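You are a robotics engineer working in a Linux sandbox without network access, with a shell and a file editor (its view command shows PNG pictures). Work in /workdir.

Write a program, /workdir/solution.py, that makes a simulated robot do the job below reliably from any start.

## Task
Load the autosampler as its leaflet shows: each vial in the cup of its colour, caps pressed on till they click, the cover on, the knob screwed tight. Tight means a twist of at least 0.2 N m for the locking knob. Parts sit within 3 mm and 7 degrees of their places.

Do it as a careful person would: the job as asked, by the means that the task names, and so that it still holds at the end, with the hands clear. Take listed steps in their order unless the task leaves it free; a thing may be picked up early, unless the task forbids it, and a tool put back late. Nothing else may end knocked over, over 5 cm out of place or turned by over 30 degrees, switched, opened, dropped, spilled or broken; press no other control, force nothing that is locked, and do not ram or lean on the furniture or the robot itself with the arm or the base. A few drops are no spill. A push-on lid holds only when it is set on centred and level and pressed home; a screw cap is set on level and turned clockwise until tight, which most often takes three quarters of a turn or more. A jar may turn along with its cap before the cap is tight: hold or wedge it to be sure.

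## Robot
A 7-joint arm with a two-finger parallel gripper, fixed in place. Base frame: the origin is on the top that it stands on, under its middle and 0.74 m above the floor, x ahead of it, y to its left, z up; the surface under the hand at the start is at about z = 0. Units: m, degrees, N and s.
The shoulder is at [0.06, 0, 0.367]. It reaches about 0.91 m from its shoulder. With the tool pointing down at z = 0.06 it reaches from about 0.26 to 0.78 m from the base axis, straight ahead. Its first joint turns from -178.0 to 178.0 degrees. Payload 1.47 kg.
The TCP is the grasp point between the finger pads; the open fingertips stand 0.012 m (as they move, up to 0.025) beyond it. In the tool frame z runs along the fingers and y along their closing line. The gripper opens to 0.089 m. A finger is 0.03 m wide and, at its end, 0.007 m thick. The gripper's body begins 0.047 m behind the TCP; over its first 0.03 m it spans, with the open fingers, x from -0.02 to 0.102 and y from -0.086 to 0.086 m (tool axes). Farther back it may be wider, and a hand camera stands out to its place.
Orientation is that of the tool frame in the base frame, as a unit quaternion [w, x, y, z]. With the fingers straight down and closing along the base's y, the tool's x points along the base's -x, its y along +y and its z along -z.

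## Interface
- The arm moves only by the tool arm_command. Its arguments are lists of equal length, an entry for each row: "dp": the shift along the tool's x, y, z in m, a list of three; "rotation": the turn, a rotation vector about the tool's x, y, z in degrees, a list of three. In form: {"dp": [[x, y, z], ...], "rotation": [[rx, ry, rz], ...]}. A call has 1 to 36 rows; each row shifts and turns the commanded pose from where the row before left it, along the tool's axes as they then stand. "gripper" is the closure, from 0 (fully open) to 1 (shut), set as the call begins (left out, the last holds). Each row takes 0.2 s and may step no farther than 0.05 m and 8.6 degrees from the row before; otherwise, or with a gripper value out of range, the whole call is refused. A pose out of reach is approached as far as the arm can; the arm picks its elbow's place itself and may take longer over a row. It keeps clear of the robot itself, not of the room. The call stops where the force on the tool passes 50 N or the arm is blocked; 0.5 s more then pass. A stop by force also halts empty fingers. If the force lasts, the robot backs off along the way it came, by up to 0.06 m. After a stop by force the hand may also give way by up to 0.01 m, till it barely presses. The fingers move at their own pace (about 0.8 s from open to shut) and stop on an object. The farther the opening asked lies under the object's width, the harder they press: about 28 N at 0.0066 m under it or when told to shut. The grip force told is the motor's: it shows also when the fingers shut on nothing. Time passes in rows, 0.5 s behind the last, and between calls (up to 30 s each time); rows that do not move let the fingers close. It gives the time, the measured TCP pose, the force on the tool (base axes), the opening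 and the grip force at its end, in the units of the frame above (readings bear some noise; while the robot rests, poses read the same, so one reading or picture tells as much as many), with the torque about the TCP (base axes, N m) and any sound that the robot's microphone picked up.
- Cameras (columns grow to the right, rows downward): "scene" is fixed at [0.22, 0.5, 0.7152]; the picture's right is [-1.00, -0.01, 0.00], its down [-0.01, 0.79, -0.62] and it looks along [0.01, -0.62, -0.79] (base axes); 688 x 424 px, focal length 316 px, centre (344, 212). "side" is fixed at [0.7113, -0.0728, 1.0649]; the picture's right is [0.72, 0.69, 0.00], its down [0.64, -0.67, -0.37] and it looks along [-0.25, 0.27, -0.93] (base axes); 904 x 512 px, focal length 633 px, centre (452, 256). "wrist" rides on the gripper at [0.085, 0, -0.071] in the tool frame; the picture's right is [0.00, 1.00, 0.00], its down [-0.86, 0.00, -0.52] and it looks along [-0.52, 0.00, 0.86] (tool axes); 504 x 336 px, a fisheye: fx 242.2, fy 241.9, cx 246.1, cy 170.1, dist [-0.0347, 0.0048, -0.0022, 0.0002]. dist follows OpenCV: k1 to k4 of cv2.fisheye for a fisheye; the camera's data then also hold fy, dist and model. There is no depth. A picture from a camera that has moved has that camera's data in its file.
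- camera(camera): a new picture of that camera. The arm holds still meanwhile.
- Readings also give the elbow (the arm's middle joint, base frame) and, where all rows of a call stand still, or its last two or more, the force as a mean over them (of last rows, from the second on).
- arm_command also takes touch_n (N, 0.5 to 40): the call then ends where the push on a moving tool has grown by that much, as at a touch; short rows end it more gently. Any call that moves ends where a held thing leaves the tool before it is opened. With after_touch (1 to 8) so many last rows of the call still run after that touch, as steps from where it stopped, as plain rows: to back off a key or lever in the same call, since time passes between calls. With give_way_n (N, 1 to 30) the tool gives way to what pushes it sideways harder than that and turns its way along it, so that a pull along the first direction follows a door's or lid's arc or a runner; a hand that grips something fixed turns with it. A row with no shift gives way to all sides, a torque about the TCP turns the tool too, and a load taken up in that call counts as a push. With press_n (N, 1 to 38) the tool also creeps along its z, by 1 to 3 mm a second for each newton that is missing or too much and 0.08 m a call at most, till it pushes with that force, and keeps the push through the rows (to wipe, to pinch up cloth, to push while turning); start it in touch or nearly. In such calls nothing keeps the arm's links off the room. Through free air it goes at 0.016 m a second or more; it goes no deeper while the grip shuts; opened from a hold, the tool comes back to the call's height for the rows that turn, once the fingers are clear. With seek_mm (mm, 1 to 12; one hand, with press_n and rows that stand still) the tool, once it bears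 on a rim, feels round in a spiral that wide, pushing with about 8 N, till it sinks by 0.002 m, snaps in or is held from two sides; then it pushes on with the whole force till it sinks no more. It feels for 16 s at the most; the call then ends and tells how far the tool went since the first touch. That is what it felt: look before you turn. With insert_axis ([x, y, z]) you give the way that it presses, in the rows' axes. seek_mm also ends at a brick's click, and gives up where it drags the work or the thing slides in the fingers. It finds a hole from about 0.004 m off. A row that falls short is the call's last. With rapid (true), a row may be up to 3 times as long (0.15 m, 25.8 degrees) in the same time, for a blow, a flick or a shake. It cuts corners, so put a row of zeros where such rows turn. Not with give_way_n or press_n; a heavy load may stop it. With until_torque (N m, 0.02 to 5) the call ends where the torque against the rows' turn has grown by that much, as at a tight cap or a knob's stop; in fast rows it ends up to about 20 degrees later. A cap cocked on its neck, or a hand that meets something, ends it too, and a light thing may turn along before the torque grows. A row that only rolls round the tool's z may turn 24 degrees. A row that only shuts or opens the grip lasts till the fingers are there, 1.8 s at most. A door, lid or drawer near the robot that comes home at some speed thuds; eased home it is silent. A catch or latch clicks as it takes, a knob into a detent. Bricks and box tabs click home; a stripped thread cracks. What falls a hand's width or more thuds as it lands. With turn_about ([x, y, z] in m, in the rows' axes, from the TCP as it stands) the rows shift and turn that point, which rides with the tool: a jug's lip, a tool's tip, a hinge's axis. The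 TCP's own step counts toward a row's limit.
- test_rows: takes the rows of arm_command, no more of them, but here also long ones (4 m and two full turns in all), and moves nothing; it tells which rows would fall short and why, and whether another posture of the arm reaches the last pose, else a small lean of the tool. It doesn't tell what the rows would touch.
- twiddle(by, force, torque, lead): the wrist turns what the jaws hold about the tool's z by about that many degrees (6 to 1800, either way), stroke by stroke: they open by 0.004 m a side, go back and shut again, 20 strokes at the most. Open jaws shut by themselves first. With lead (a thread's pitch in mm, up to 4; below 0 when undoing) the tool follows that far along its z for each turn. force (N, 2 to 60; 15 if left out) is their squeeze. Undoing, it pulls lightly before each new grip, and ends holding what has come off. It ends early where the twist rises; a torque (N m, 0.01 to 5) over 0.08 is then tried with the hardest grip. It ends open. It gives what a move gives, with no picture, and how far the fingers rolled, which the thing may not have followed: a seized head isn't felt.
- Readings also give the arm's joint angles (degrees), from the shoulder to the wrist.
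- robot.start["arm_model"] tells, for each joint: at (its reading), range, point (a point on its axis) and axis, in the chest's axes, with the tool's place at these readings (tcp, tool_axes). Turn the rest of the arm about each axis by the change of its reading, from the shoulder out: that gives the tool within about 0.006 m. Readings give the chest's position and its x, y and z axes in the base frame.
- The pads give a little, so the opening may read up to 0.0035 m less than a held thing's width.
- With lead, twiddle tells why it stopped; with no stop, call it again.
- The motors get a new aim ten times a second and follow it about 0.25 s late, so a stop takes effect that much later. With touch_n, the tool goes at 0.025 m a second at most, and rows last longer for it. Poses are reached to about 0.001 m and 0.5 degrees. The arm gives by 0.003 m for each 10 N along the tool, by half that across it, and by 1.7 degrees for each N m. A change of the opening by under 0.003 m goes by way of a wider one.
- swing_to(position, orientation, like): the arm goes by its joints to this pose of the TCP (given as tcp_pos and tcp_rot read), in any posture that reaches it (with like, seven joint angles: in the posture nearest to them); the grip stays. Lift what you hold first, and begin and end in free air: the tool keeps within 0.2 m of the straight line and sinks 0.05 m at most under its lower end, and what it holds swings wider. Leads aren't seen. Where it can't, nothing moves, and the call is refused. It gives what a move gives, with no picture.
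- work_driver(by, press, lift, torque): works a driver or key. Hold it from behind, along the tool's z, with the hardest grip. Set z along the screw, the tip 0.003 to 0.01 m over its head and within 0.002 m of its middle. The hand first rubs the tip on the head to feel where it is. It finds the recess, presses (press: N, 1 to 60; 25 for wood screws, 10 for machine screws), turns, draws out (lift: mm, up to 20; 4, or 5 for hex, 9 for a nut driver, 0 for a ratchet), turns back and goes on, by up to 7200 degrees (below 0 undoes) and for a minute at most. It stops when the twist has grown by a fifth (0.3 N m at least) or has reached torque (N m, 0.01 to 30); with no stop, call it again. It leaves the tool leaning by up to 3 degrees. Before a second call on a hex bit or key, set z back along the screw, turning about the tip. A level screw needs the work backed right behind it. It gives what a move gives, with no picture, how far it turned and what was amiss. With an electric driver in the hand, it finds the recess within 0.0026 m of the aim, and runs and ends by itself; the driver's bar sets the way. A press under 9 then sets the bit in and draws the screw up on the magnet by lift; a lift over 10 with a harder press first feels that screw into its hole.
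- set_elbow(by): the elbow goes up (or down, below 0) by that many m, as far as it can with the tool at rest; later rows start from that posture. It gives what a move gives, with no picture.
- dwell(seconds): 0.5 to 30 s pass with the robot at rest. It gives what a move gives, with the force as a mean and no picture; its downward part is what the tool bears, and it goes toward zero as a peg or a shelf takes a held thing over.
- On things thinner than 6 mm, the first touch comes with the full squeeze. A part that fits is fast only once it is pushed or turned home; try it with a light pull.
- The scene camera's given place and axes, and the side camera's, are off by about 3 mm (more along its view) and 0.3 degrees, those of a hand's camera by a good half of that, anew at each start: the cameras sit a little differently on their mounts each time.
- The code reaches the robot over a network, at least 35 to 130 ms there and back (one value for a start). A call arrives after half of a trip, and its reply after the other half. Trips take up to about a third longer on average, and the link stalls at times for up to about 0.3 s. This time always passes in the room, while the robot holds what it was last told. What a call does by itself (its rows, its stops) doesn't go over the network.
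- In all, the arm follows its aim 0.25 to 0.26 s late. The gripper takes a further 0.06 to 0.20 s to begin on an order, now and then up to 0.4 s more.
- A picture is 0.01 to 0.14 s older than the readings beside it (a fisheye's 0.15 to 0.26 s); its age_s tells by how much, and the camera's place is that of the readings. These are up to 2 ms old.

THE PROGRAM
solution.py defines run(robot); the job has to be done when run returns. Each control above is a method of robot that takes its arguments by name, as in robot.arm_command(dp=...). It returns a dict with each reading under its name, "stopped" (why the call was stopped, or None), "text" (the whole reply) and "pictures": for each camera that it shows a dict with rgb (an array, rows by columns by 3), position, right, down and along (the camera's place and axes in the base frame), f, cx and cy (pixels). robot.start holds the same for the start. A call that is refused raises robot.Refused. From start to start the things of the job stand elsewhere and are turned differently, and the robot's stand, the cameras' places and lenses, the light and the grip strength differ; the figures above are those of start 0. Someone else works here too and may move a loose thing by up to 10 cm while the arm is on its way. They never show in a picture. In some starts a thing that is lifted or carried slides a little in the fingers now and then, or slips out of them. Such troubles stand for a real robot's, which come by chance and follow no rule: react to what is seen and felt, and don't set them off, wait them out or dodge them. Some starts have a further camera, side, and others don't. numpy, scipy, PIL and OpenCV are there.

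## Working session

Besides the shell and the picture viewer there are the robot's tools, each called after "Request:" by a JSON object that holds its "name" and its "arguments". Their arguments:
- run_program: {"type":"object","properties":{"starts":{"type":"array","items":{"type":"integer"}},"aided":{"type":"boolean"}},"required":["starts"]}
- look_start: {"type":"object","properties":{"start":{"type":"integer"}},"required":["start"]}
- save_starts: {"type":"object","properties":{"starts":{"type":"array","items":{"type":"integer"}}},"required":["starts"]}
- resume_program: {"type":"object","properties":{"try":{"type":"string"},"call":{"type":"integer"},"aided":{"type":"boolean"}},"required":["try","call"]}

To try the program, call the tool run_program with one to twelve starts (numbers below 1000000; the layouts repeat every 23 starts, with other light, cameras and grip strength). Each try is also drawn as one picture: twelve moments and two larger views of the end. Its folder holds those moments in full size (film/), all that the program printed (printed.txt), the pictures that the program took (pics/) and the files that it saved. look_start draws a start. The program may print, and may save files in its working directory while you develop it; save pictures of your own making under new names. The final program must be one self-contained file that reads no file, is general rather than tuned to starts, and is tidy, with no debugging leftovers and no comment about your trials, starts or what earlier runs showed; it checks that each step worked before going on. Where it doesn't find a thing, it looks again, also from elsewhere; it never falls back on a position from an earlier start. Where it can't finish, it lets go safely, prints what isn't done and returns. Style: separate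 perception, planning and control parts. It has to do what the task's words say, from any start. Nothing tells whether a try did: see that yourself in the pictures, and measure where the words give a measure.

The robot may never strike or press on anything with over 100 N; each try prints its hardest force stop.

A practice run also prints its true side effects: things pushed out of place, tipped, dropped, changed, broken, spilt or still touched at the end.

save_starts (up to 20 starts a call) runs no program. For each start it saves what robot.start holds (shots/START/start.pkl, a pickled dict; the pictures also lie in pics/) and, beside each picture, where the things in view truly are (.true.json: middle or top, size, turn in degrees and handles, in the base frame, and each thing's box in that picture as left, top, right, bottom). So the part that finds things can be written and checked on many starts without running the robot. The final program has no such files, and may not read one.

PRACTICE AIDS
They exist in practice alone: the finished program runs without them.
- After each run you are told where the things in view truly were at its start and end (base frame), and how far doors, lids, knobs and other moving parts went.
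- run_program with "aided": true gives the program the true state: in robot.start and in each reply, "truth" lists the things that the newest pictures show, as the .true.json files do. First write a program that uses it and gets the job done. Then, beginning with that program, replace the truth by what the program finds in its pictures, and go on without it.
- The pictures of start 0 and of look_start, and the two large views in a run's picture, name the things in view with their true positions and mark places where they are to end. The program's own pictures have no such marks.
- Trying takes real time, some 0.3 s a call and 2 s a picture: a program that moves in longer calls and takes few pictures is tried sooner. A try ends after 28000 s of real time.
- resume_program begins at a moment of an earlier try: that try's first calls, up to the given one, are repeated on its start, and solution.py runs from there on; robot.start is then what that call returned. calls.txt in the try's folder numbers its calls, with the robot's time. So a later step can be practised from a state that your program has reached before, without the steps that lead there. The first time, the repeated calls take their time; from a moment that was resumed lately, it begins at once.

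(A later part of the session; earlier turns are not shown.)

```bash
cd /workdir; cat dev/p0*.py dev/p1*.py dev/p2*.py
```

```text
"""Load the autosampler as its leaflet shows.

Order of work: carousel onto the drive, each vial into the cup of its colour,
caps pressed on, cover on, knob screwed tight.

Sections: geometry, dimensions, perception, planning, control, the job.
Lengths are in metres, angles in degrees and poses are 4x4 matrices.
"""
import colorsys
import contextlib
import functools
import itertools
from collections import Counter
from dataclasses import dataclass, replace

import cv2
import numpy as np
from scipy.spatial.transform import Rotation

# =============================================================================
# Geometry
# =============================================================================

UP = np.array([0.0, 0.0, 1.0])


def frame(position=(0, 0, 0), rotation=None):
    pose = np.eye(4)
    pose[:3, 3] = position
    if rotation is not None:
        pose[:3, :3] = rotation
    return pose


def turn(x=0.0, y=0.0, z=0.0):
    """Rotation matrix of a rotation vector in degrees."""
    return Rotation.from_rotvec([x, y, z], degrees=True).as_matrix()


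def twist(vector):
    """Pose from a shift and a rotation vector."""
    return frame(vector[:3], turn(*vector[3:]))


def inverse(pose):
    return frame(-pose[:3, :3].T @ pose[:3, 3], pose[:3, :3].T)


def apply(pose, points):
    return np.asarray(points, float) @ pose[:3, :3].T + pose[:3, 3]


def shifted(pose, shift):
    return frame(pose[:3, 3] + shift, pose[:3, :3])


def unit(vectors):
    vectors = np.asarray(vectors, float)
    return vectors / (np.linalg.norm(vectors, axis=-1, keepdims=True) + 1e-12)


def wrap(angle):
    return (angle + 180.0) % 360.0 - 180.0


def bearing(vector):
    return float(np.degrees(np.arctan2(vector[1], vector[0])))


def heading(angle):
    return np.array([np.cos(np.radians(angle)), np.sin(np.radians(angle)), 0.0])


def angle_between(a, b):
    return float(np.degrees(np.arccos(np.clip(unit(a) @ unit(b), -1.0, 1.0))))


def rotation_between(a, b):
    """Rotation vector, in the axes of pose a, that turns a into b."""
    return Rotation.from_matrix(a[:3, :3].T @ b[:3, :3]).as_rotvec(degrees=True)


def level_distance(a, b):
    return float(np.hypot(a[0] - b[0], a[1] - b[1]))


def grid(*axes):
    """All combinations of the given coordinates, one point to a row."""
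    return np.stack(np.meshgrid(*axes, indexing="ij"), -1).reshape(-1, len(axes))


def spread(reach, step):
    count = int(np.ceil(reach / step))
    return np.arange(-count, count + 1) * step


# =============================================================================
# Dimensions
# =============================================================================

@dataclass(frozen=True, eq=False)
class Shape:
    """A part built of upright cylinders, in a frame at the middle of its foot.

    solids: (x, y, radius, bottom, top)
    rings: (x, y, radius, height) of the circles that show as edges
    lines: straight edges, each a pair of points
    skin: (radius, height, facing up) of the circles on which its colour is read
    boxes: pairs of opposite corners, for a fixture that is not round
    """
    solids: tuple
    rings: tuple
    lines: tuple = ()
    skin: tuple = ()
    boxes: tuple = ()

    @property
    def radius(self):
        return max(solid[2] for solid in self.solids)

    @property
    def height(self):
        return max((solid[4] for solid in self.solids), default=0.0)


def rectangle(x0, x1, y0, y1, z):
    corners = [(x0, y0, z), (x1, y0, z), (x1, y1, z), (x0, y1, z)]
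    return tuple(zip(corners, corners[1:] + corners[:1]))


# The station's frame lies on the bench under the spindle: x runs along the
# tray, y toward the leaflet, and the index pin stands on the -y side.
TRAY = (-0.350, 0.350, -0.200, 0.120)
TRAY_FLOOR, TRAY_LIP, TRAY_LIP_WIDTH = 0.006, 0.010, 0.004
BENCH = (-0.62, 0.62, -0.47, 0.30)
HOUSING_HALF, HOUSING_TOP = 0.085, 0.042
PLATTER_TOP, SPINDLE_TOP = 0.048, 0.144
PIN_Y, PIN_TOP = -0.032, 0.060
LEAFLET_X, LEAFLET_FOOT, LEAFLET_LEAN, LEAFLET_LENGTH = (-0.25, 0.18), 0.15, 28.0, 0.32
WALL_Y = 0.34

CUP_PLACES = [0.060 * heading(45.0 * k - 90.0) for k in range(8)]
CUP_COLOURS = ("white", "brown", "yellow", "green", "purple", "orange", "teal", "brown")
CAP_COLOURS = ("white", "red", "blue", "blue", "blue", "blue", "blue", "red")
HUES = {"red": 1, "brown": 19, "orange": 20, "yellow": 43, "green": 126, "teal": 181, "blue": 222, "purple": 264}
CUP_FLOOR, CUP_TOP = 0.008, 0.028
HUB_TOP = 0.066
CENTRE_MARK = 0.0042  # radius of the septum in a cap's top and of the hole in the knob's foot

DRIVE = Shape(
    solids=((0, 0, 0.006, PLATTER_TOP, 0.094), (0, 0, 0.004, 0.094, SPINDLE_TOP - 0.001),
            (0, PIN_Y, 0.0027, PLATTER_TOP, PIN_TOP)),
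    rings=((0, 0, 0.0491, PLATTER_TOP), (0, PIN_Y, 0.0028, PIN_TOP), (0, -0.079, 0.0036, 0.0436)))
STATION = Shape(
    solids=(), rings=((0, 0, 0.0495, PLATTER_TOP),),
    lines=rectangle(*TRAY, TRAY_FLOOR) + rectangle(-0.083, 0.083, -0.083, 0.083, HOUSING_TOP))
CAROUSEL = Shape(
    solids=((0, 0, 0.0167, CUP_FLOOR, HUB_TOP), (0, 0, 0.078, 0.0, CUP_FLOOR))
    + tuple((x, y, 0.0152, CUP_FLOOR, CUP_TOP) for x, y, _ in CUP_PLACES),
    rings=((0, 0, 0.0167, 0.0656), (0, 0, 0.004, 0.0662), (0, 0, 0.0781, 0.0078))
    + tuple((x, y, r, z) for x, y, _ in CUP_PLACES for r, z in ((0.0152, 0.0279), (0.0111, 0.0275))))
COVER = Shape(
    solids=((0, 0, 0.0208, 0.004, 0.018), (0, 0, 0.078, 0.0, 0.003)),
    rings=((0, 0, 0.0208, 0.0173), (0, 0, 0.0209, 0.0043), (0, 0, 0.0039, 0.0183), (0, 0, 0.0784, 0.0028)))
VIAL = Shape(
    solids=((0, 0, 0.0111, 0.0, 0.0405), (0, 0, 0.0088, 0.0405, 0.052)),
    rings=((0, 0, 0.0111, 0.0078), (0, 0, 0.0112, 0.040), (0, 0, 0.0089, 0.0513), (0, 0, 0.0112, 0.001)),
    skin=tuple((0.0111, z, False) for z in (0.012, 0.020, 0.028, 0.036)))
VIAL_NECK = ((0.0085, 0.047, False), (0.007, 0.052, True))
CUP_SKIN = ((0.0152, 0.019, False), (0.0132, CUP_TOP, True))
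CAP = Shape(
    solids=((0, 0, 0.0118, 0.0, 0.012),),
    rings=((0, 0, 0.0117, 0.00065), (0, 0, 0.0117, 0.01135), (0, 0, CENTRE_MARK, 0.012)),
    skin=((0.0118, 0.006, False), (0.008, 0.012, True)))
KNOB = Shape(
    solids=((0, 0, 0.0147, 0.0, 0.020),),
    rings=((0, 0, 0.0146, 0.00055), (0, 0, 0.0146, 0.01945)),
    skin=((0.0147, 0.010, False), (0.008, 0.020, True)))
HOUSING = Shape(solids=((0, 0, 0.050, HOUSING_TOP, PLATTER_TOP),), rings=(),
                boxes=(((-HOUSING_HALF, -HOUSING_HALF, 0.0), (HOUSING_HALF, HOUSING_HALF, HOUSING_TOP)),))
STAND = Shape(solids=((0, 0, 0.115, 0.0, 0.065), (0.06, 0, 0.06, 0.1, 0.5), (-0.11, 0.17, 0.03, 0.1, 1.0)),
              rings=(), boxes=(((-0.14, -0.13, 0.065), (0.14, 0.21, 0.10)),))

SHAPES = {"carousel": CAROUSEL, "cover": COVER, "vial": VIAL, "cap": CAP, "knob": KNOB}
KIT = ([("carousel", ""), ("cover", ""), ("knob", "orange")]
       + [("vial", colour) for colour in CUP_COLOURS] + [("cap", colour) for colour in CAP_COLOURS])

# Heights over the bench of each part's foot: where it meets its counterpart, and when it is home.
ENTRY = {"carousel": SPINDLE_TOP, "vial": 0.076, "cap": 0.108, "cover": SPINDLE_TOP, "knob": SPINDLE_TOP}
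HOME = {"carousel": PLATTER_TOP, "vial": 0.056, "cap": 0.100, "cover": 0.114, "knob": 0.132}
KNOB_PITCH = 0.00125

# Where each part is gripped: its width there, and the fingertips' height over its foot.
GRIP_WIDTH = {"carousel": 0.0323, "vial": 0.0223, "cap": 0.0235, "cover": 0.0405, "knob": 0.0294}
GRIP_HEIGHT = {"carousel": 0.0335, "vial": 0.025, "cap": 0.002, "cover": 0.007, "knob": 0.004}
# The hubs of the carousel and the cover are held steadily only across these directions.
HUB_FLATS = np.arange(22.5, 360.0, 45.0)

# The hand, in the tool frame.
CAMERA_MOUNT = frame([0.085, 0.0, -0.071],
                     np.array([[0.0, 1.0, 0.0], [-0.8554, 0.0, -0.518], [-0.518, 0.0, 0.8554]]).T)
FULL_GAP = 0.089
PAD_HALF_WIDTH = 0.016


def fingertip(gap):
    """How far the fingertips stand beyond the TCP at this opening."""
    return float(np.sqrt(0.055 ** 2 - (gap / 2 - 0.009) ** 2)) - 0.0299


def hand_boxes(gap):
    """The hand as boxes, each a pair of opposite corners."""
    tip, half = fingertip(gap), gap / 2
    finger = [(PAD_HALF_WIDTH, 0.007, tip - 0.022, tip), (PAD_HALF_WIDTH, 0.013, tip - 0.042, tip - 0.021),
              (0.019, 0.020, tip - 0.053, tip - 0.039), (0.019, 0.040, -0.095, tip - 0.053)]
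    boxes = []
    for width, thickness, back, front in finger:
        boxes.append([(-width, half, back), (width, half + thickness, front)])
        boxes.append([(-width, -half - thickness, back), (width, -half, front)])
    boxes += [[(-0.021, -0.052, -0.080), (0.032, 0.052, -0.047)],
              [(-0.039, -0.052, -0.170), (0.039, 0.052, -0.080)],
              [(-0.061, -0.030, -0.125), (-0.030, 0.030, -0.075)],
              [(0.035, -0.008, -0.130), (0.085, 0.008, -0.085)],
              [(0.070, -0.018, -0.105), (0.113, 0.018, -0.060)]]
    return np.array(boxes)


# =============================================================================
# Perception: pictures and outline fitting
# =============================================================================

def sample(image, pixels):
    """Interpolated values of an image at an array of pixel positions."""
    flat = np.asarray(pixels, np.float32).reshape(-1, 2)
    rows = len(flat) // 1024 + 1
    padded = np.zeros((rows * 1024, 2), np.float32)
    padded[:len(flat)] = flat
    values = cv2.remap(image, padded.reshape(rows, 1024, 2), None, cv2.INTER_LINEAR)
    return values.reshape(rows * 1024, -1)[:len(flat)].reshape(np.shape(pixels)[:-1] + image.shape[2:])


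def behind_boxes(points, eye, boxes):
    """Whether the line of sight from the eye to each point crosses a box."""
    way = (points - eye)[:, None, :] + 1e-9
    a, b = (boxes[:, 0] - eye) / way, (boxes[:, 1] - eye) / way
    enter, leave = np.minimum(a, b).max(-1), np.maximum(a, b).min(-1)
    return ((enter < leave) & (enter > 0) & (enter < 1)).any(-1)


def behind_solids(points, eye, solids, margin):
    """Whether the line of sight from each point to the eye crosses a cylinder."""
    if not len(solids):
        return np.zeros(len(points), bool)
    solids = np.asarray(solids, float)
    way = (eye - points)[:, None, :] + 1e-9
    a = (solids[:, 3] - margin - points[:, None, 2]) / way[..., 2]
    b = (solids[:, 4] + margin - points[:, None, 2]) / way[..., 2]
    enter, leave = np.maximum(np.minimum(a, b), 0.0), np.minimum(np.maximum(a, b), 1.0)
    offset = points[:, None, :2] - solids[:, :2]
    nearest = np.clip(-(offset * way[..., :2]).sum(-1) / (way[..., :2] ** 2).sum(-1), enter, leave)
    miss = np.linalg.norm(offset + nearest[..., None] * way[..., :2], axis=-1)
    return ((enter < leave) & (miss < solids[:, 2] + margin)).any(-1)


class View:
    """One picture with its camera. A wrist picture also knows the hand in it."""

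    def __init__(self, picture, gap=None, mount_error=np.eye(4)):
        axes = np.array([picture["right"], picture["down"], picture["along"]], float).T
        self.given = frame(picture["position"], Rotation.from_matrix(axes).as_matrix())
        self.pose = self.given @ mount_error
        self.focal = np.array([picture["f"], picture.get("fy", picture["f"])], float)
        self.centre = np.array([picture["cx"], picture["cy"]], float)
        self.lens = np.array(picture["dist"], float) if picture.get("model") == "fisheye" else None
        self.rgb = np.asarray(picture["rgb"], np.float32)
        self.gap = gap

    @property
    def eye(self):
        return self.pose[:3, 3]

    @property
    def tool(self):
        return self.given @ inverse(CAMERA_MOUNT)

    def _distort(self, angle):
        return 1.0 + np.polyval(np.append(self.lens[::-1], 0.0), angle ** 2)

    def project(self, points, pose=None):
        local = apply(inverse(self.pose if pose is None else pose), points)
        if self.lens is None:
            return local[..., :2] / np.maximum(local[..., 2:], 1e-3) * self.focal + self.centre
        radial = np.hypot(local[..., 0], local[..., 1]) + 1e-12
        angle = np.minimum(np.arctan2(radial, local[..., 2]), 1.5)
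        return local[..., :2] * (angle * self._distort(angle) / radial)[..., None] * self.focal + self.centre

    def rays(self, pixels):
        flat = (np.asarray(pixels, float) - self.centre) / self.focal
        radial = np.linalg.norm(flat, axis=-1, keepdims=True) + 1e-12
        if self.lens is None:
            angle = np.arctan(radial)
        else:
            angle = radial
            for _ in range(5):
                angle = radial / self._distort(angle)
        return np.concatenate([flat / radial * np.sin(angle), np.cos(angle)], -1) @ self.pose[:3, :3].T

    def on_plane(self, pixels, height):
        """Where the pixels' rays meet a level plane; far away if they point upward."""
        rays = self.rays(pixels)
        return self.eye + rays * (height - self.eye[2]) / np.minimum(rays[..., 2:], -1e-3)

    def pixel_size(self, point):
        return float(np.linalg.norm(point - self.eye) / self.focal[0])

    def in_frame(self, pixels):
        rows, columns = self.rgb.shape[:2]
        inside = ((pixels > 3) & (pixels < (columns - 4, rows - 4))).all(-1)
        if self.lens is not None:
            inside &= np.linalg.norm(pixels - (columns / 2, rows / 2), axis=-1) < 0.475 * columns
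        return inside

    def sees(self, points, margin=0.002):
        """Whether points are in the frame and not behind the hand, grown by the margin."""
        seen = self.in_frame(self.project(points))
        if self.gap is not None:
            to_tool = inverse(self.tool)
            boxes = hand_boxes(self.gap)[:9] + np.array([-margin, margin])[:, None]
            seen &= ~behind_boxes(apply(to_tool, points), apply(to_tool, self.eye), boxes)
        return seen

    def white(self):
        """The colour of the light, from the pale and nearly grey pixels."""
        colours = self.rgb[::4, ::4].reshape(-1, 3)
        brightness = colours.mean(1)
        grey = colours[np.ptp(colours, axis=1) <= np.maximum(0.3 * brightness, 8.0)]
        return np.median(grey[grey.mean(1) >= np.percentile(grey.mean(1), 80)], 0) + 1.0

    def gradients(self):
        smooth = cv2.GaussianBlur(self.rgb, (0, 0), 0.6)
        return [cv2.Scharr(smooth, -1, dx, 1 - dx) / 32.0 for dx in (1, 0)]

    def edge_field(self):
        """Edge direction as a doubled-angle vector, of length 1 on any clear edge."""
        gx, gy = self.gradients
        xx, yy, xy = (gx * gx).sum(-1), (gy * gy).sum(-1), (gx * gy).sum(-1)
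        floor = max(8.0 * float(np.percentile((xx + yy)[self.rgb.sum(-1) > 60], 35)), 6.0)
        return np.dstack([xx - yy, 2 * xy]) / (xx + yy + floor)[..., None]

    def clutter(self):
        """How much edge of all directions lies round each pixel: high at small things, low along lines."""
        length = cv2.GaussianBlur(np.linalg.norm(self.edge_field, axis=-1), (0, 0), 6.0)
        return length - np.linalg.norm(cv2.GaussianBlur(self.edge_field, (0, 0), 6.0), axis=-1)


def contour(shape, eye, spacing):
    """Points and tangents of the edges that a shape shows to an eye in its frame."""
    points, tangents = [], []
    for x, y, radius, z in shape.rings:
        angles = np.linspace(0, 2 * np.pi, int(np.clip(6.3 * radius / spacing, 10, 90)), endpoint=False)
        outward = np.stack([np.cos(angles), np.sin(angles), 0 * angles], -1)
        points.append((x, y, z) + radius * outward)
        tangents.append(np.cross(UP, outward))
    lines = list(shape.lines)
    for x, y, radius, bottom, top in shape.solids:
        distance = level_distance(eye, (x, y))
        if distance > 1.5 * radius and top - bottom > 0.009:
            for side in (-1, 1):
                angle = bearing(eye[:2] - (x, y)) + side * np.degrees(np.arccos(radius / distance))
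                foot = (x, y, 0.0) + radius * heading(angle)
                lines.append((foot + bottom * UP, foot + top * UP))
    for start, end in np.array(lines, float).reshape(-1, 2, 3):
        seen_length = np.linalg.norm(np.cross(end - start, unit(eye - start)))
        count = int(min(seen_length / spacing, 40))
        points.append(start + ((np.arange(count) + 0.5) / max(count, 1))[:, None] * (end - start))
        tangents.append(np.tile(unit(end - start), (count, 1)))
    points, tangents = np.concatenate(points), np.concatenate(tangents)
    shown = ~behind_solids(points, eye, shape.solids, -0.0008)
    return points[shown], tangents[shown]


def unobstructed(view, points, others, held=False):
    """Which points show in a view, given the other (shape, pose) pairs around."""
    shown = view.sees(points, -0.002 if held else 0.002)
    for shape, pose in others:
        local, eye = apply(inverse(pose), points), apply(inverse(pose), view.eye)
        shown &= ~behind_solids(local, eye, shape.solids, 0.001)
        if shape.boxes:
            shown &= ~behind_boxes(local, eye, np.array(shape.boxes))
    return shown


def outline(shape, pose, view, others=(), held=False):
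    """The visible edge points of a shape, their normals in the picture, and the visible share."""
    spacing = 2.5 * view.pixel_size(apply(pose, shape.height / 2 * UP))
    points, tangents = contour(shape, apply(inverse(pose), view.eye), spacing)
    shown = unobstructed(view, apply(pose, points), others, held)
    points, tangents = points[shown], tangents[shown]
    along = unit(view.project(apply(pose, points + 1e-4 * tangents)) - view.project(apply(pose, points)))
    return points, along[:, ::-1] * (1, -1), float(shown.mean())


def edge_agreement(view, pixels, normals):
    """How well the picture's edges follow an outline: 1 for a full match, 0 for none."""
    doubled = np.stack([normals[:, 0] ** 2 - normals[:, 1] ** 2, 2 * normals[:, 0] * normals[:, 1]], -1)
    return (sample(view.edge_field, pixels) * doubled).sum(-1).mean(-1)


def match(shape, pose, views, shifts=np.zeros((1, 3)), others=(), held=False):
    """Edge agreement of a shape for each shift, averaged over the views that show it."""
    total, weights = np.zeros(len(shifts)), 0.0
    for view in views:
        points, normals, share = outline(shape, pose, view, others, held)
        if share > 0.3 and len(points) > 8:
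            probes = view.project(apply(pose, points) + 0.001 * np.eye(4, 3, -1)[:, None])
            pixels = probes[0] + np.tensordot(shifts / 0.001, probes[1:] - probes[0], 1)
            weight = share * np.sqrt(len(points))
            total += weight * edge_agreement(view, pixels, normals)
            weights += weight
    return total / max(weights, 1e-9)


def nearest_edges(view, pixels, normals, reach):
    """Offset to the best edge along each normal, in pixels, and a weight for it."""
    steps = spread(reach + 0.5, 0.25)
    probes = pixels[:, None] + steps[:, None] * normals[:, None]
    gx, gy = (sample(image, probes) for image in view.gradients)
    nx, ny = normals[:, None, :1], normals[:, None, 1:]
    across = np.linalg.norm(gx * nx + gy * ny, axis=-1)
    along = np.linalg.norm(gx * ny - gy * nx, axis=-1)
    before, middle, after = across[:, :-4], across[:, 2:-2], across[:, 4:]
    peaks = (middle >= before) & (middle >= after) & (middle > 1.5 * along[:, 2:-2])
    merit = peaks * np.sqrt(middle) * np.exp(-(steps[2:-2] / reach) ** 2)
    at = np.arange(len(pixels)), merit.argmax(1)
    bend = np.minimum(before[at] - 2 * middle[at] + after[at], -1e-6)
    offset = steps[2:-2][at[1]] + np.clip(0.25 * (before[at] - after[at]) / bend, -0.5, 0.5)
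    return offset, peaks[at] * middle[at] / (middle[at] + 6.0)


@dataclass
class Unknown:
    """A shape whose pose is sought. Each row of play is a twist by which it may be off."""
    shape: Shape
    pose: np.ndarray
    play: np.ndarray
    others: tuple = ()
    held: bool = False


def play(x=0.0, y=0.0, z=0.0, roll=0.0, pitch=0.0, yaw=0.0):
    rows = np.diag([x, y, z, roll, pitch, yaw])
    return rows[rows.any(1)]


MOUNT_PLAY = play(0.002, 0.002, 0.002, 0.2, 0.2, 0.2)


def fit(unknowns, views, mount_play=play(), reaches=(3.0, 2.0, 1.5, 1.2)):
    """Move the unknowns, and the camera on its mount, until the outlines lie on the edges."""
    starts, cameras = [u.pose for u in unknowns], [view.pose for view in views]
    plays = [u.play for u in unknowns] + [mount_play]
    cuts = np.cumsum([len(rows) for rows in plays])

    def moves(values):
        return [twist(part @ rows) for part, rows in zip(np.split(values, cuts[:-1]), plays)]

    def misses(values, pairs):
        *own, mount = moves(values)
        return np.concatenate([
            ((views[v].project(apply(starts[k] @ own[k], points), cameras[v] @ mount) - edges) * normals).sum(1)
            for k, v, points, normals, edges, _ in pairs])

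    values = np.zeros(cuts[-1])
    for reach in reaches:
        pairs = []
        for (k, unknown), (v, view) in itertools.product(enumerate(unknowns), enumerate(views)):
            points, normals, _ = outline(unknown.shape, unknown.pose, view, unknown.others, unknown.held)
            if len(points) > 5:
                pixels = view.project(apply(unknown.pose, points))
                offsets, weights = nearest_edges(view, pixels, normals, reach)
                pairs.append((k, v, points, normals, pixels + offsets[:, None] * normals, weights))
        if not pairs:
            return
        miss, strength = misses(values, pairs), np.concatenate([pair[-1] for pair in pairs])
        slopes = np.stack([misses(values + 0.01 * row, pairs) - miss for row in np.eye(len(values))], 1) / 0.01
        step = np.zeros_like(values)
        for _ in range(5):
            weights = strength / (1 + ((miss + slopes @ step) / (0.35 * reach)) ** 2)
            weighted = slopes.T * weights
            step = -np.linalg.solve(weighted @ slopes + np.eye(len(values)), weighted @ miss + values)
        values = values + step
        *own, mount = moves(values)
        for unknown, start, move in zip(unknowns, starts, own):
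            unknown.pose = start @ move
        for view, camera in zip(views, cameras):
            view.pose = camera @ mount


def refine(shape, pose, views, rows, others=(), held=False):
    unknown = Unknown(shape, pose, rows, others, held)
    fit([unknown], views)
    return unknown.pose


def slide(shape, pose, views, reach, others=()):
    """The level shift of a shape, within reach, that matches the views best."""
    step = max(1.2 * min(view.pixel_size(pose[:3, 3]) for view in views), reach / 20)
    shifts = grid(spread(reach, step), spread(reach, step), [0.0])
    scores = match(shape, pose, views, shifts, others)
    return shifted(pose, shifts[scores.argmax()]), float(scores.max())


def rough_station(views):
    """Where the dark tray with its white housing best explains the pictures."""
    cell, half = 0.008, 55
    xs, ys = np.arange(-0.7, 1.45, cell), np.arange(-1.3, 1.3, cell)
    points = grid(xs, ys, [0.02])
    evidence = np.zeros(len(points), np.float32)
    for view in views:
        seen = view.sees(points)
        colours = sample(cv2.GaussianBlur(view.rgb, (0, 0), 1.0), view.project(points[seen])) + 5.0
        brightness = colours.mean(1)
        light = brightness > np.percentile(brightness, 75)
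        balanced = colours / np.median(colours[light] / brightness[light, None], 0)
        grey = np.exp(-(np.ptp(balanced, axis=1) / brightness / 0.2) ** 2)
        evidence[seen] += grey * np.tanh(3.0 * np.log(brightness / (0.55 * np.median(brightness[light]))))
    evidence = evidence.reshape(len(xs), len(ys))
    offsets = grid(spread(half * cell, cell), spread(half * cell, cell), [0.0])
    distance = np.hypot(points[:, 0], points[:, 1]).reshape(evidence.shape)
    best = (-np.inf, None)
    for yaw in np.arange(0.0, 360.0, 3.0):
        x, y, _ = (offsets @ turn(z=yaw)).T
        beyond = np.maximum.reduce([TRAY[0] - x, x - TRAY[1], TRAY[2] - y, y - TRAY[3]])
        template = np.where(beyond < 0, -1.0, (beyond < 0.05) * 1.0)
        template[np.maximum(abs(x), abs(y)) < HOUSING_HALF] = 3.0
        side = int(np.sqrt(len(template)))
        scores = cv2.filter2D(evidence, -1, template.reshape(side, side).astype(np.float32),
                              borderType=cv2.BORDER_CONSTANT)
        scores[(distance < 0.25) | (distance > 0.9)] = -np.inf
        i, j = np.unravel_index(scores.argmax(), scores.shape)
        if scores[i, j] > best[0]:
            best = (scores[i, j], frame([xs[i], ys[j], 0.0], turn(z=yaw)))
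    return best[1]
```

```bash
cd /workdir; cat dev/p3*.py
```

```text
# =============================================================================
# Perception: finding the parts
# =============================================================================

FAIR_MATCH, CLOSE_MATCH, GOOD_MATCH = 0.30, 0.38, 0.50


@dataclass(eq=False)
class Part:
    kind: str
    pose: np.ndarray
    score: float = 1.0
    colour: str = ""

    def __str__(self):
        return f"{self.colour} {self.kind}".strip()

    @property
    def shape(self):
        return SHAPES[self.kind]

    @property
    def label(self):
        return self.kind, self.colour

    @property
    def middle(self):
        return apply(self.pose, self.shape.height / 2 * UP)

    @property
    def lean(self):
        """0 if it stands, 90 if it lies on its side, 180 if it is upside down."""
        return 90.0 * round(angle_between(self.pose[:3, 2], UP) / 90.0)

    def distance_to(self, point):
        """Level distance from a point to the part's side."""
        ends = apply(self.pose, np.outer(np.linspace(0.2, 0.8, 3), self.shape.height * UP))
        return min(level_distance(point, end) for end in ends) - self.shape.radius

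    def apart_from(self, others):
        return all(min(other.distance_to(self.middle) / self.shape.radius,
                       self.distance_to(other.middle) / other.shape.radius) > 0.7 for other in others)


def solids_of(parts, near=None):
    """(shape, pose) pairs of the parts, or of those that are close to a point."""
    return [(part.shape, part.pose) for part in parts if near is None or part.distance_to(near) < 0.1]


def fixtures(station):
    return [(HOUSING, station), (DRIVE, station), (STAND, np.eye(4))]


def floor_under(station, points):
    """Height of what a thing stands on: the bench, the tray or the housing."""
    x, y, _ = apply(inverse(station), points).T
    on_tray = (x > TRAY[0]) & (x < TRAY[1]) & (y > TRAY[2]) & (y < TRAY[3])
    return np.select([np.maximum(abs(x), abs(y)) < HOUSING_HALF, on_tray], [HOUSING_TOP, TRAY_FLOOR], 0.0)


def on_floor(station, point):
    return np.array([point[0], point[1], float(floor_under(station, point))])


def resting(shape, spot, lean=0.0, yaw=0.0):
    """Pose of a shape over a spot on the floor; on its side, its top points toward yaw."""
    rise = shape.radius if lean == 90.0 else shape.height / 2
    return frame(spot + rise * UP, turn(z=yaw) @ turn(y=lean)) @ frame(-shape.height / 2 * UP)


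def floor_play(part, reach=0.002):
    """The ways in which a part can move while it rests on the floor."""
    to_part = part.pose[:3, :3].T
    rows = [np.r_[to_part @ (reach * way), 0, 0, 0] for way in np.eye(3)[:2]]
    if part.lean == 90.0 or part.kind == "carousel":
        rows.append(np.r_[0, 0, 0, to_part @ (5.0 * UP)])
    return np.array(rows)


def nearest_views(views, point, count=5):
    showing = [view for view in views if view.sees(point[None])[0]]
    return sorted(showing, key=lambda view: view.pixel_size(point))[:count]


def skin_colour(skin, pose, views, others=()):
    """Hue, saturation and brightness of the points of a skin that face the cameras."""
    outward = np.array([heading(angle) for angle in range(0, 360, 15)])
    points = apply(pose, np.concatenate([radius * outward + z * UP for radius, z, _ in skin]))
    normals = np.concatenate([np.tile(UP, (24, 1)) if up else outward for _, _, up in skin]) @ pose[:3, :3].T
    colours = [np.zeros((0, 3))]
    for view in nearest_views(views, points.mean(0)):
        shown = ((unit(view.eye - points) * normals).sum(1) > 0.35) & unobstructed(view, points, others)
        colours.append(sample(view.rgb, view.project(points[shown])) / view.white)
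    colours = np.concatenate(colours)
    if not len(colours):
        return np.nan, np.nan, np.nan
    hue, saturation, brightness = colorsys.rgb_to_hsv(*np.median(colours, 0) + 1e-3)
    return 360.0 * hue, saturation, brightness


def looks(colour, reading):
    """Whether a reading of skin_colour goes with a colour's name."""
    hue, saturation, brightness = reading
    if colour == "white":
        return saturation < 0.25 and brightness > 0.3
    return saturation >= 0.25 and abs(wrap(hue - HUES[colour])) < (12.0 if HUES[colour] < 60 else 25.0)


def colour_of(part, views, others):
    """The name of a small part's colour, or None if the kit has no such part."""
    reading = skin_colour(part.shape.skin, part.pose, views, others)
    names = {colour for kind, colour in KIT if kind == part.kind and looks(colour, reading)}
    if names >= {"brown", "orange"}:
        return "brown" if skin_colour(VIAL_NECK, part.pose, views, others)[1] > 0.22 else "orange"
    return min(names, key=lambda name: abs(wrap(reading[0] - HUES.get(name, 0))), default=None)


def turned_to_white(carousel, views, others=()):
    """The carousel's pose turned by whole cups so that their colours agree, and how many do."""
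    readings = [skin_colour(CUP_SKIN, carousel @ frame(place), views, others) for place in CUP_PLACES]
    counts = [sum(looks(colour, readings[(k + first) % 8]) for k, colour in enumerate(CUP_COLOURS))
              for first in range(8)]
    return carousel @ frame(rotation=turn(z=45.0 * np.argmax(counts))), max(counts)


class Search:
    """Looks for parts on the floor round a point, in a set of views."""
    CELL = 0.004

    def __init__(self, views, station, known, middle, reach):
        self.views, self.station, self.known = views, station, list(known)
        steps = spread(reach, self.CELL)
        self.points = middle * (1, 1, 0) + grid(steps, steps, [0.0])
        self.points[:, 2] = floor_under(station, self.points)
        self.clutter = self._clutter().reshape(len(steps), -1)

    def _clutter(self):
        x, y, _ = apply(inverse(self.station), self.points).T
        free = (x > BENCH[0]) & (x < BENCH[1]) & (y > BENCH[2]) & (y < BENCH[3])
        free &= (y < LEAFLET_FOOT) | (x < LEAFLET_X[0]) | (x > LEAFLET_X[1])
        probes, total, weights = self.points + 0.012 * UP, np.zeros(len(free)), np.zeros(len(free))
        for view in self.views:
            distance = np.linalg.norm(probes - view.eye, axis=1)
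            near = np.flatnonzero(free & (distance < 0.55))
            near = near[unobstructed(view, probes[near], fixtures(self.station))]
            total[near] += sample(view.clutter, view.project(probes[near])) / distance[near] ** 3
            weights[near] += 1.0 / distance[near] ** 3
        return total / np.maximum(weights, 1e-9)

    def _spots(self, values, least, spacing):
        """The peaks of a map, from the highest down, that no known part explains."""
        values = values.flatten()
        while values.max() > least:
            spot = self.points[values.argmax()]
            values[np.linalg.norm((self.points - spot)[:, :2], axis=1) < spacing] = 0.0
            if all(part.distance_to(spot) > 0.004 for part in self.known):
                yield spot

    def _others(self, spot):
        return fixtures(self.station) + solids_of(self.known, spot)

    def try_at(self, kind, spot, lean=0.0, yaws=(0.0,), reach=0.012):
        """The best fit of a part that rests near a spot."""
        shape, views = SHAPES[kind], nearest_views(self.views, spot + 0.012 * UP)
        if not views:
            return Part(kind, frame(spot), 0.0)
        pose, score = max((slide(shape, resting(shape, spot, lean, yaw), views, reach, self._others(spot))
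                           for yaw in yaws), key=lambda found: found[1])
        part = Part(kind, pose, score)
        found = on_floor(self.station, part.middle)
        if abs(found[2] - spot[2]) > 0.001 and reach > 0.008:
            return self.try_at(kind, found, lean, yaws, 0.008)
        return part

    def _polish(self, part):
        views, others = nearest_views(self.views, part.middle), self._others(part.middle)
        part.pose = refine(part.shape, part.pose, views, floor_play(part), others)
        part.score = float(match(part.shape, part.pose, views, others=others)[0])
        if part.kind == "carousel":
            part.pose, agreeing = turned_to_white(part.pose, views, others)
            part.score *= agreeing >= 5
        return part

    def _accept(self, fits, wanted, least):
        """Take the best fits that are wanted and leave each other room."""
        fits, likely = sorted(fits, key=lambda fitted: -fitted.score), list(self.known)
        for part in fits:
            if part.score > FAIR_MATCH and part.apart_from(likely):
                likely.append(part)
        for part in fits:
            if part.score > least and part.apart_from(self.known):
                if part.shape.skin:
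                    others = solids_of([other for other in likely if part.apart_from([other])], part.middle)
                    part.colour = colour_of(part, self.views, fixtures(self.station) + others)
                if part.label in wanted:
                    wanted.remove(part.label)
                    self.known.append(part)

    def _fits(self, kind, spots, *pose_range):
        fits = (self.try_at(kind, spot, *pose_range) for spot in spots)
        return [self._polish(part) for part in fits if part.score > 0.2]

    def _smoothed(self, width):
        return cv2.GaussianBlur(self.clutter, (0, 0), width / self.CELL)

    def find(self, labels):
        """The parts with these (kind, colour) labels that show."""
        wanted, before, fits = list(labels), len(self.known), []
        if ("carousel", "") in wanted:
            spots = itertools.islice(self._spots(self._smoothed(0.03), 0.1, 0.04), 4)
            self._accept(self._fits("carousel", spots, 0.0, np.arange(0.0, 45.0, 7.5), 0.03), wanted, 0.2)
        if ("cover", "") in wanted:
            spots = self._spots(self.clutter, 0.2, 0.016)
            self._accept(self._fits("cover", spots, 0.0, [bearing(self.station[:3, 0])]), wanted, FAIR_MATCH)
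        for kind in {kind for kind, colour in wanted if colour}:
            fits += self._fits(kind, self._spots(self.clutter, 0.32, 0.016))
        self._accept(fits, wanted, GOOD_MATCH)
        for kind in {kind for kind, colour in wanted if colour}:
            spots = itertools.islice(self._spots(self._smoothed(SHAPES[kind].height / 4), 0.15, 0.025), 12)
            fits += self._fits(kind, spots, 90.0, np.arange(0.0, 360.0, 20.0), 0.02)
        self._accept(fits, wanted, FAIR_MATCH)
        return self.known[before:]


def locate_station(rough, views):
    """The station's pose from wrist views round the spindle, which also tell how the camera sits."""
    turned = (rough @ frame(rotation=turn(z=yaw)) for yaw in spread(3.0, 1.5))
    station = max((slide(STATION, pose, views[:1], 0.016) for pose in turned), key=lambda found: found[1])[0]
    station = refine(STATION, station, views[:1], play(0.003, 0.003, yaw=1.5))
    drive = Unknown(DRIVE, station, play(0.003, 0.003, yaw=0.3))
    fit([drive], views, MOUNT_PLAY, reaches=(4.0, 3.0, 3.0, 2.0, 1.5, 1.2, 1.2))
    return drive.pose, float(match(DRIVE, drive.pose, views)[0])


def calibrate(station, parts, views):
    """Refine the station, the parts and the camera's mount together; gives the station."""
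    firm = [part for part in parts if part.kind != "vial" and part.score > 0.4]
    unknowns = [Unknown(DRIVE, station, play(0.002, 0.002, yaw=0.3))]
    unknowns += [Unknown(part.shape, part.pose, floor_play(part), fixtures(station)) for part in firm]
    fit(unknowns, views, MOUNT_PLAY, reaches=(2.0, 1.5, 1.2))
    for part, unknown in zip(firm, unknowns[1:]):
        part.pose = unknown.pose
    return unknowns[0].pose


def refit(part, pose, views, others, reach):
    """The part, fitted near a pose at the same height."""
    seen = replace(part, pose=slide(part.shape, pose, views, reach, others)[0])
    seen.pose = refine(part.shape, seen.pose, views, floor_play(seen), others)
    seen.score = float(match(part.shape, seen.pose, views, others=others)[0])
    return seen


def centre_mark(part, view):
    """How clearly a ring shows in the middle of the end that faces the camera."""
    z = part.shape.height * (apply(inverse(part.pose), view.eye)[2] > 0)
    return float(match(Shape((), ((0, 0, CENTRE_MARK, z),)), part.pose, [view])[0])


def right_way_round(part, view, others):
    """The part as it was fitted, or end over end if the view tells so."""
    other = replace(part, pose=part.pose @ frame(part.shape.height * UP, turn(x=180.0)))
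    if part.kind == "vial":
        other = refit(other, other.pose, [view], others, 0.004)
        return other if part.lean == 90.0 and other.score > part.score + 0.05 else part
    facing = unit(view.eye - part.middle) @ part.pose[:3, 2]
    top_shows = (centre_mark(part, view) > 0.65) == (part.kind == "cap")
    return other if abs(facing) > 0.35 and top_shows != (facing > 0) else part


def confirm(part, view, others, reach=0.005):
    """The part, fitted anew, if the view shows it near where it was; else None."""
    seen = refit(part, part.pose, [view], others, reach)
    if not part.colour:
        return seen if seen.score > FAIR_MATCH else None
    seen = right_way_round(seen, view, others)
    side_shows = 25.0 < angle_between(view.eye - seen.middle, seen.pose[:3, 2]) < 155.0
    colour = colour_of(seen, [view], others) if side_shows or part.kind != "vial" else None
    return seen if seen.score > CLOSE_MATCH and colour in (None, part.colour) else None


def measure_held(part, held, view, others):
    """The pose in the tool frame of a held part that may have slid between the pads, and its match."""
    tool = view.tool
    shifts = grid(spread(0.006, 0.0006), [0.0], spread(0.012, 0.0006))
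    doubt = 4.0 * np.linalg.norm(shifts, axis=1)
    best = (-np.inf, held)
    for pitch in spread(24.0, 4.0):
        turned = frame(rotation=turn(y=pitch)) @ held
        scores = match(part.shape, tool @ turned, [view], shifts @ tool[:3, :3].T, others, True)
        scores -= doubt + 0.003 * abs(pitch)
        if scores.max() > best[0]:
            best = (scores.max(), shifted(turned, shifts[scores.argmax()]))
    to_part = best[1][:3, :3].T
    rows = [np.r_[to_part @ shift, 0, 0, 0] for shift in np.diag([0.001, 0.0003, 0.001])]
    rows.append(np.r_[0, 0, 0, to_part @ (0.0, 1.5, 0.0)])
    if part.kind == "carousel":
        rows.append(np.r_[0, 0, 0, 2.0 * UP])
    pose = refine(part.shape, tool @ best[1], [view], np.array(rows), others, True)
    return inverse(tool) @ pose, float(match(part.shape, pose, [view], others=others, held=True)[0])
```

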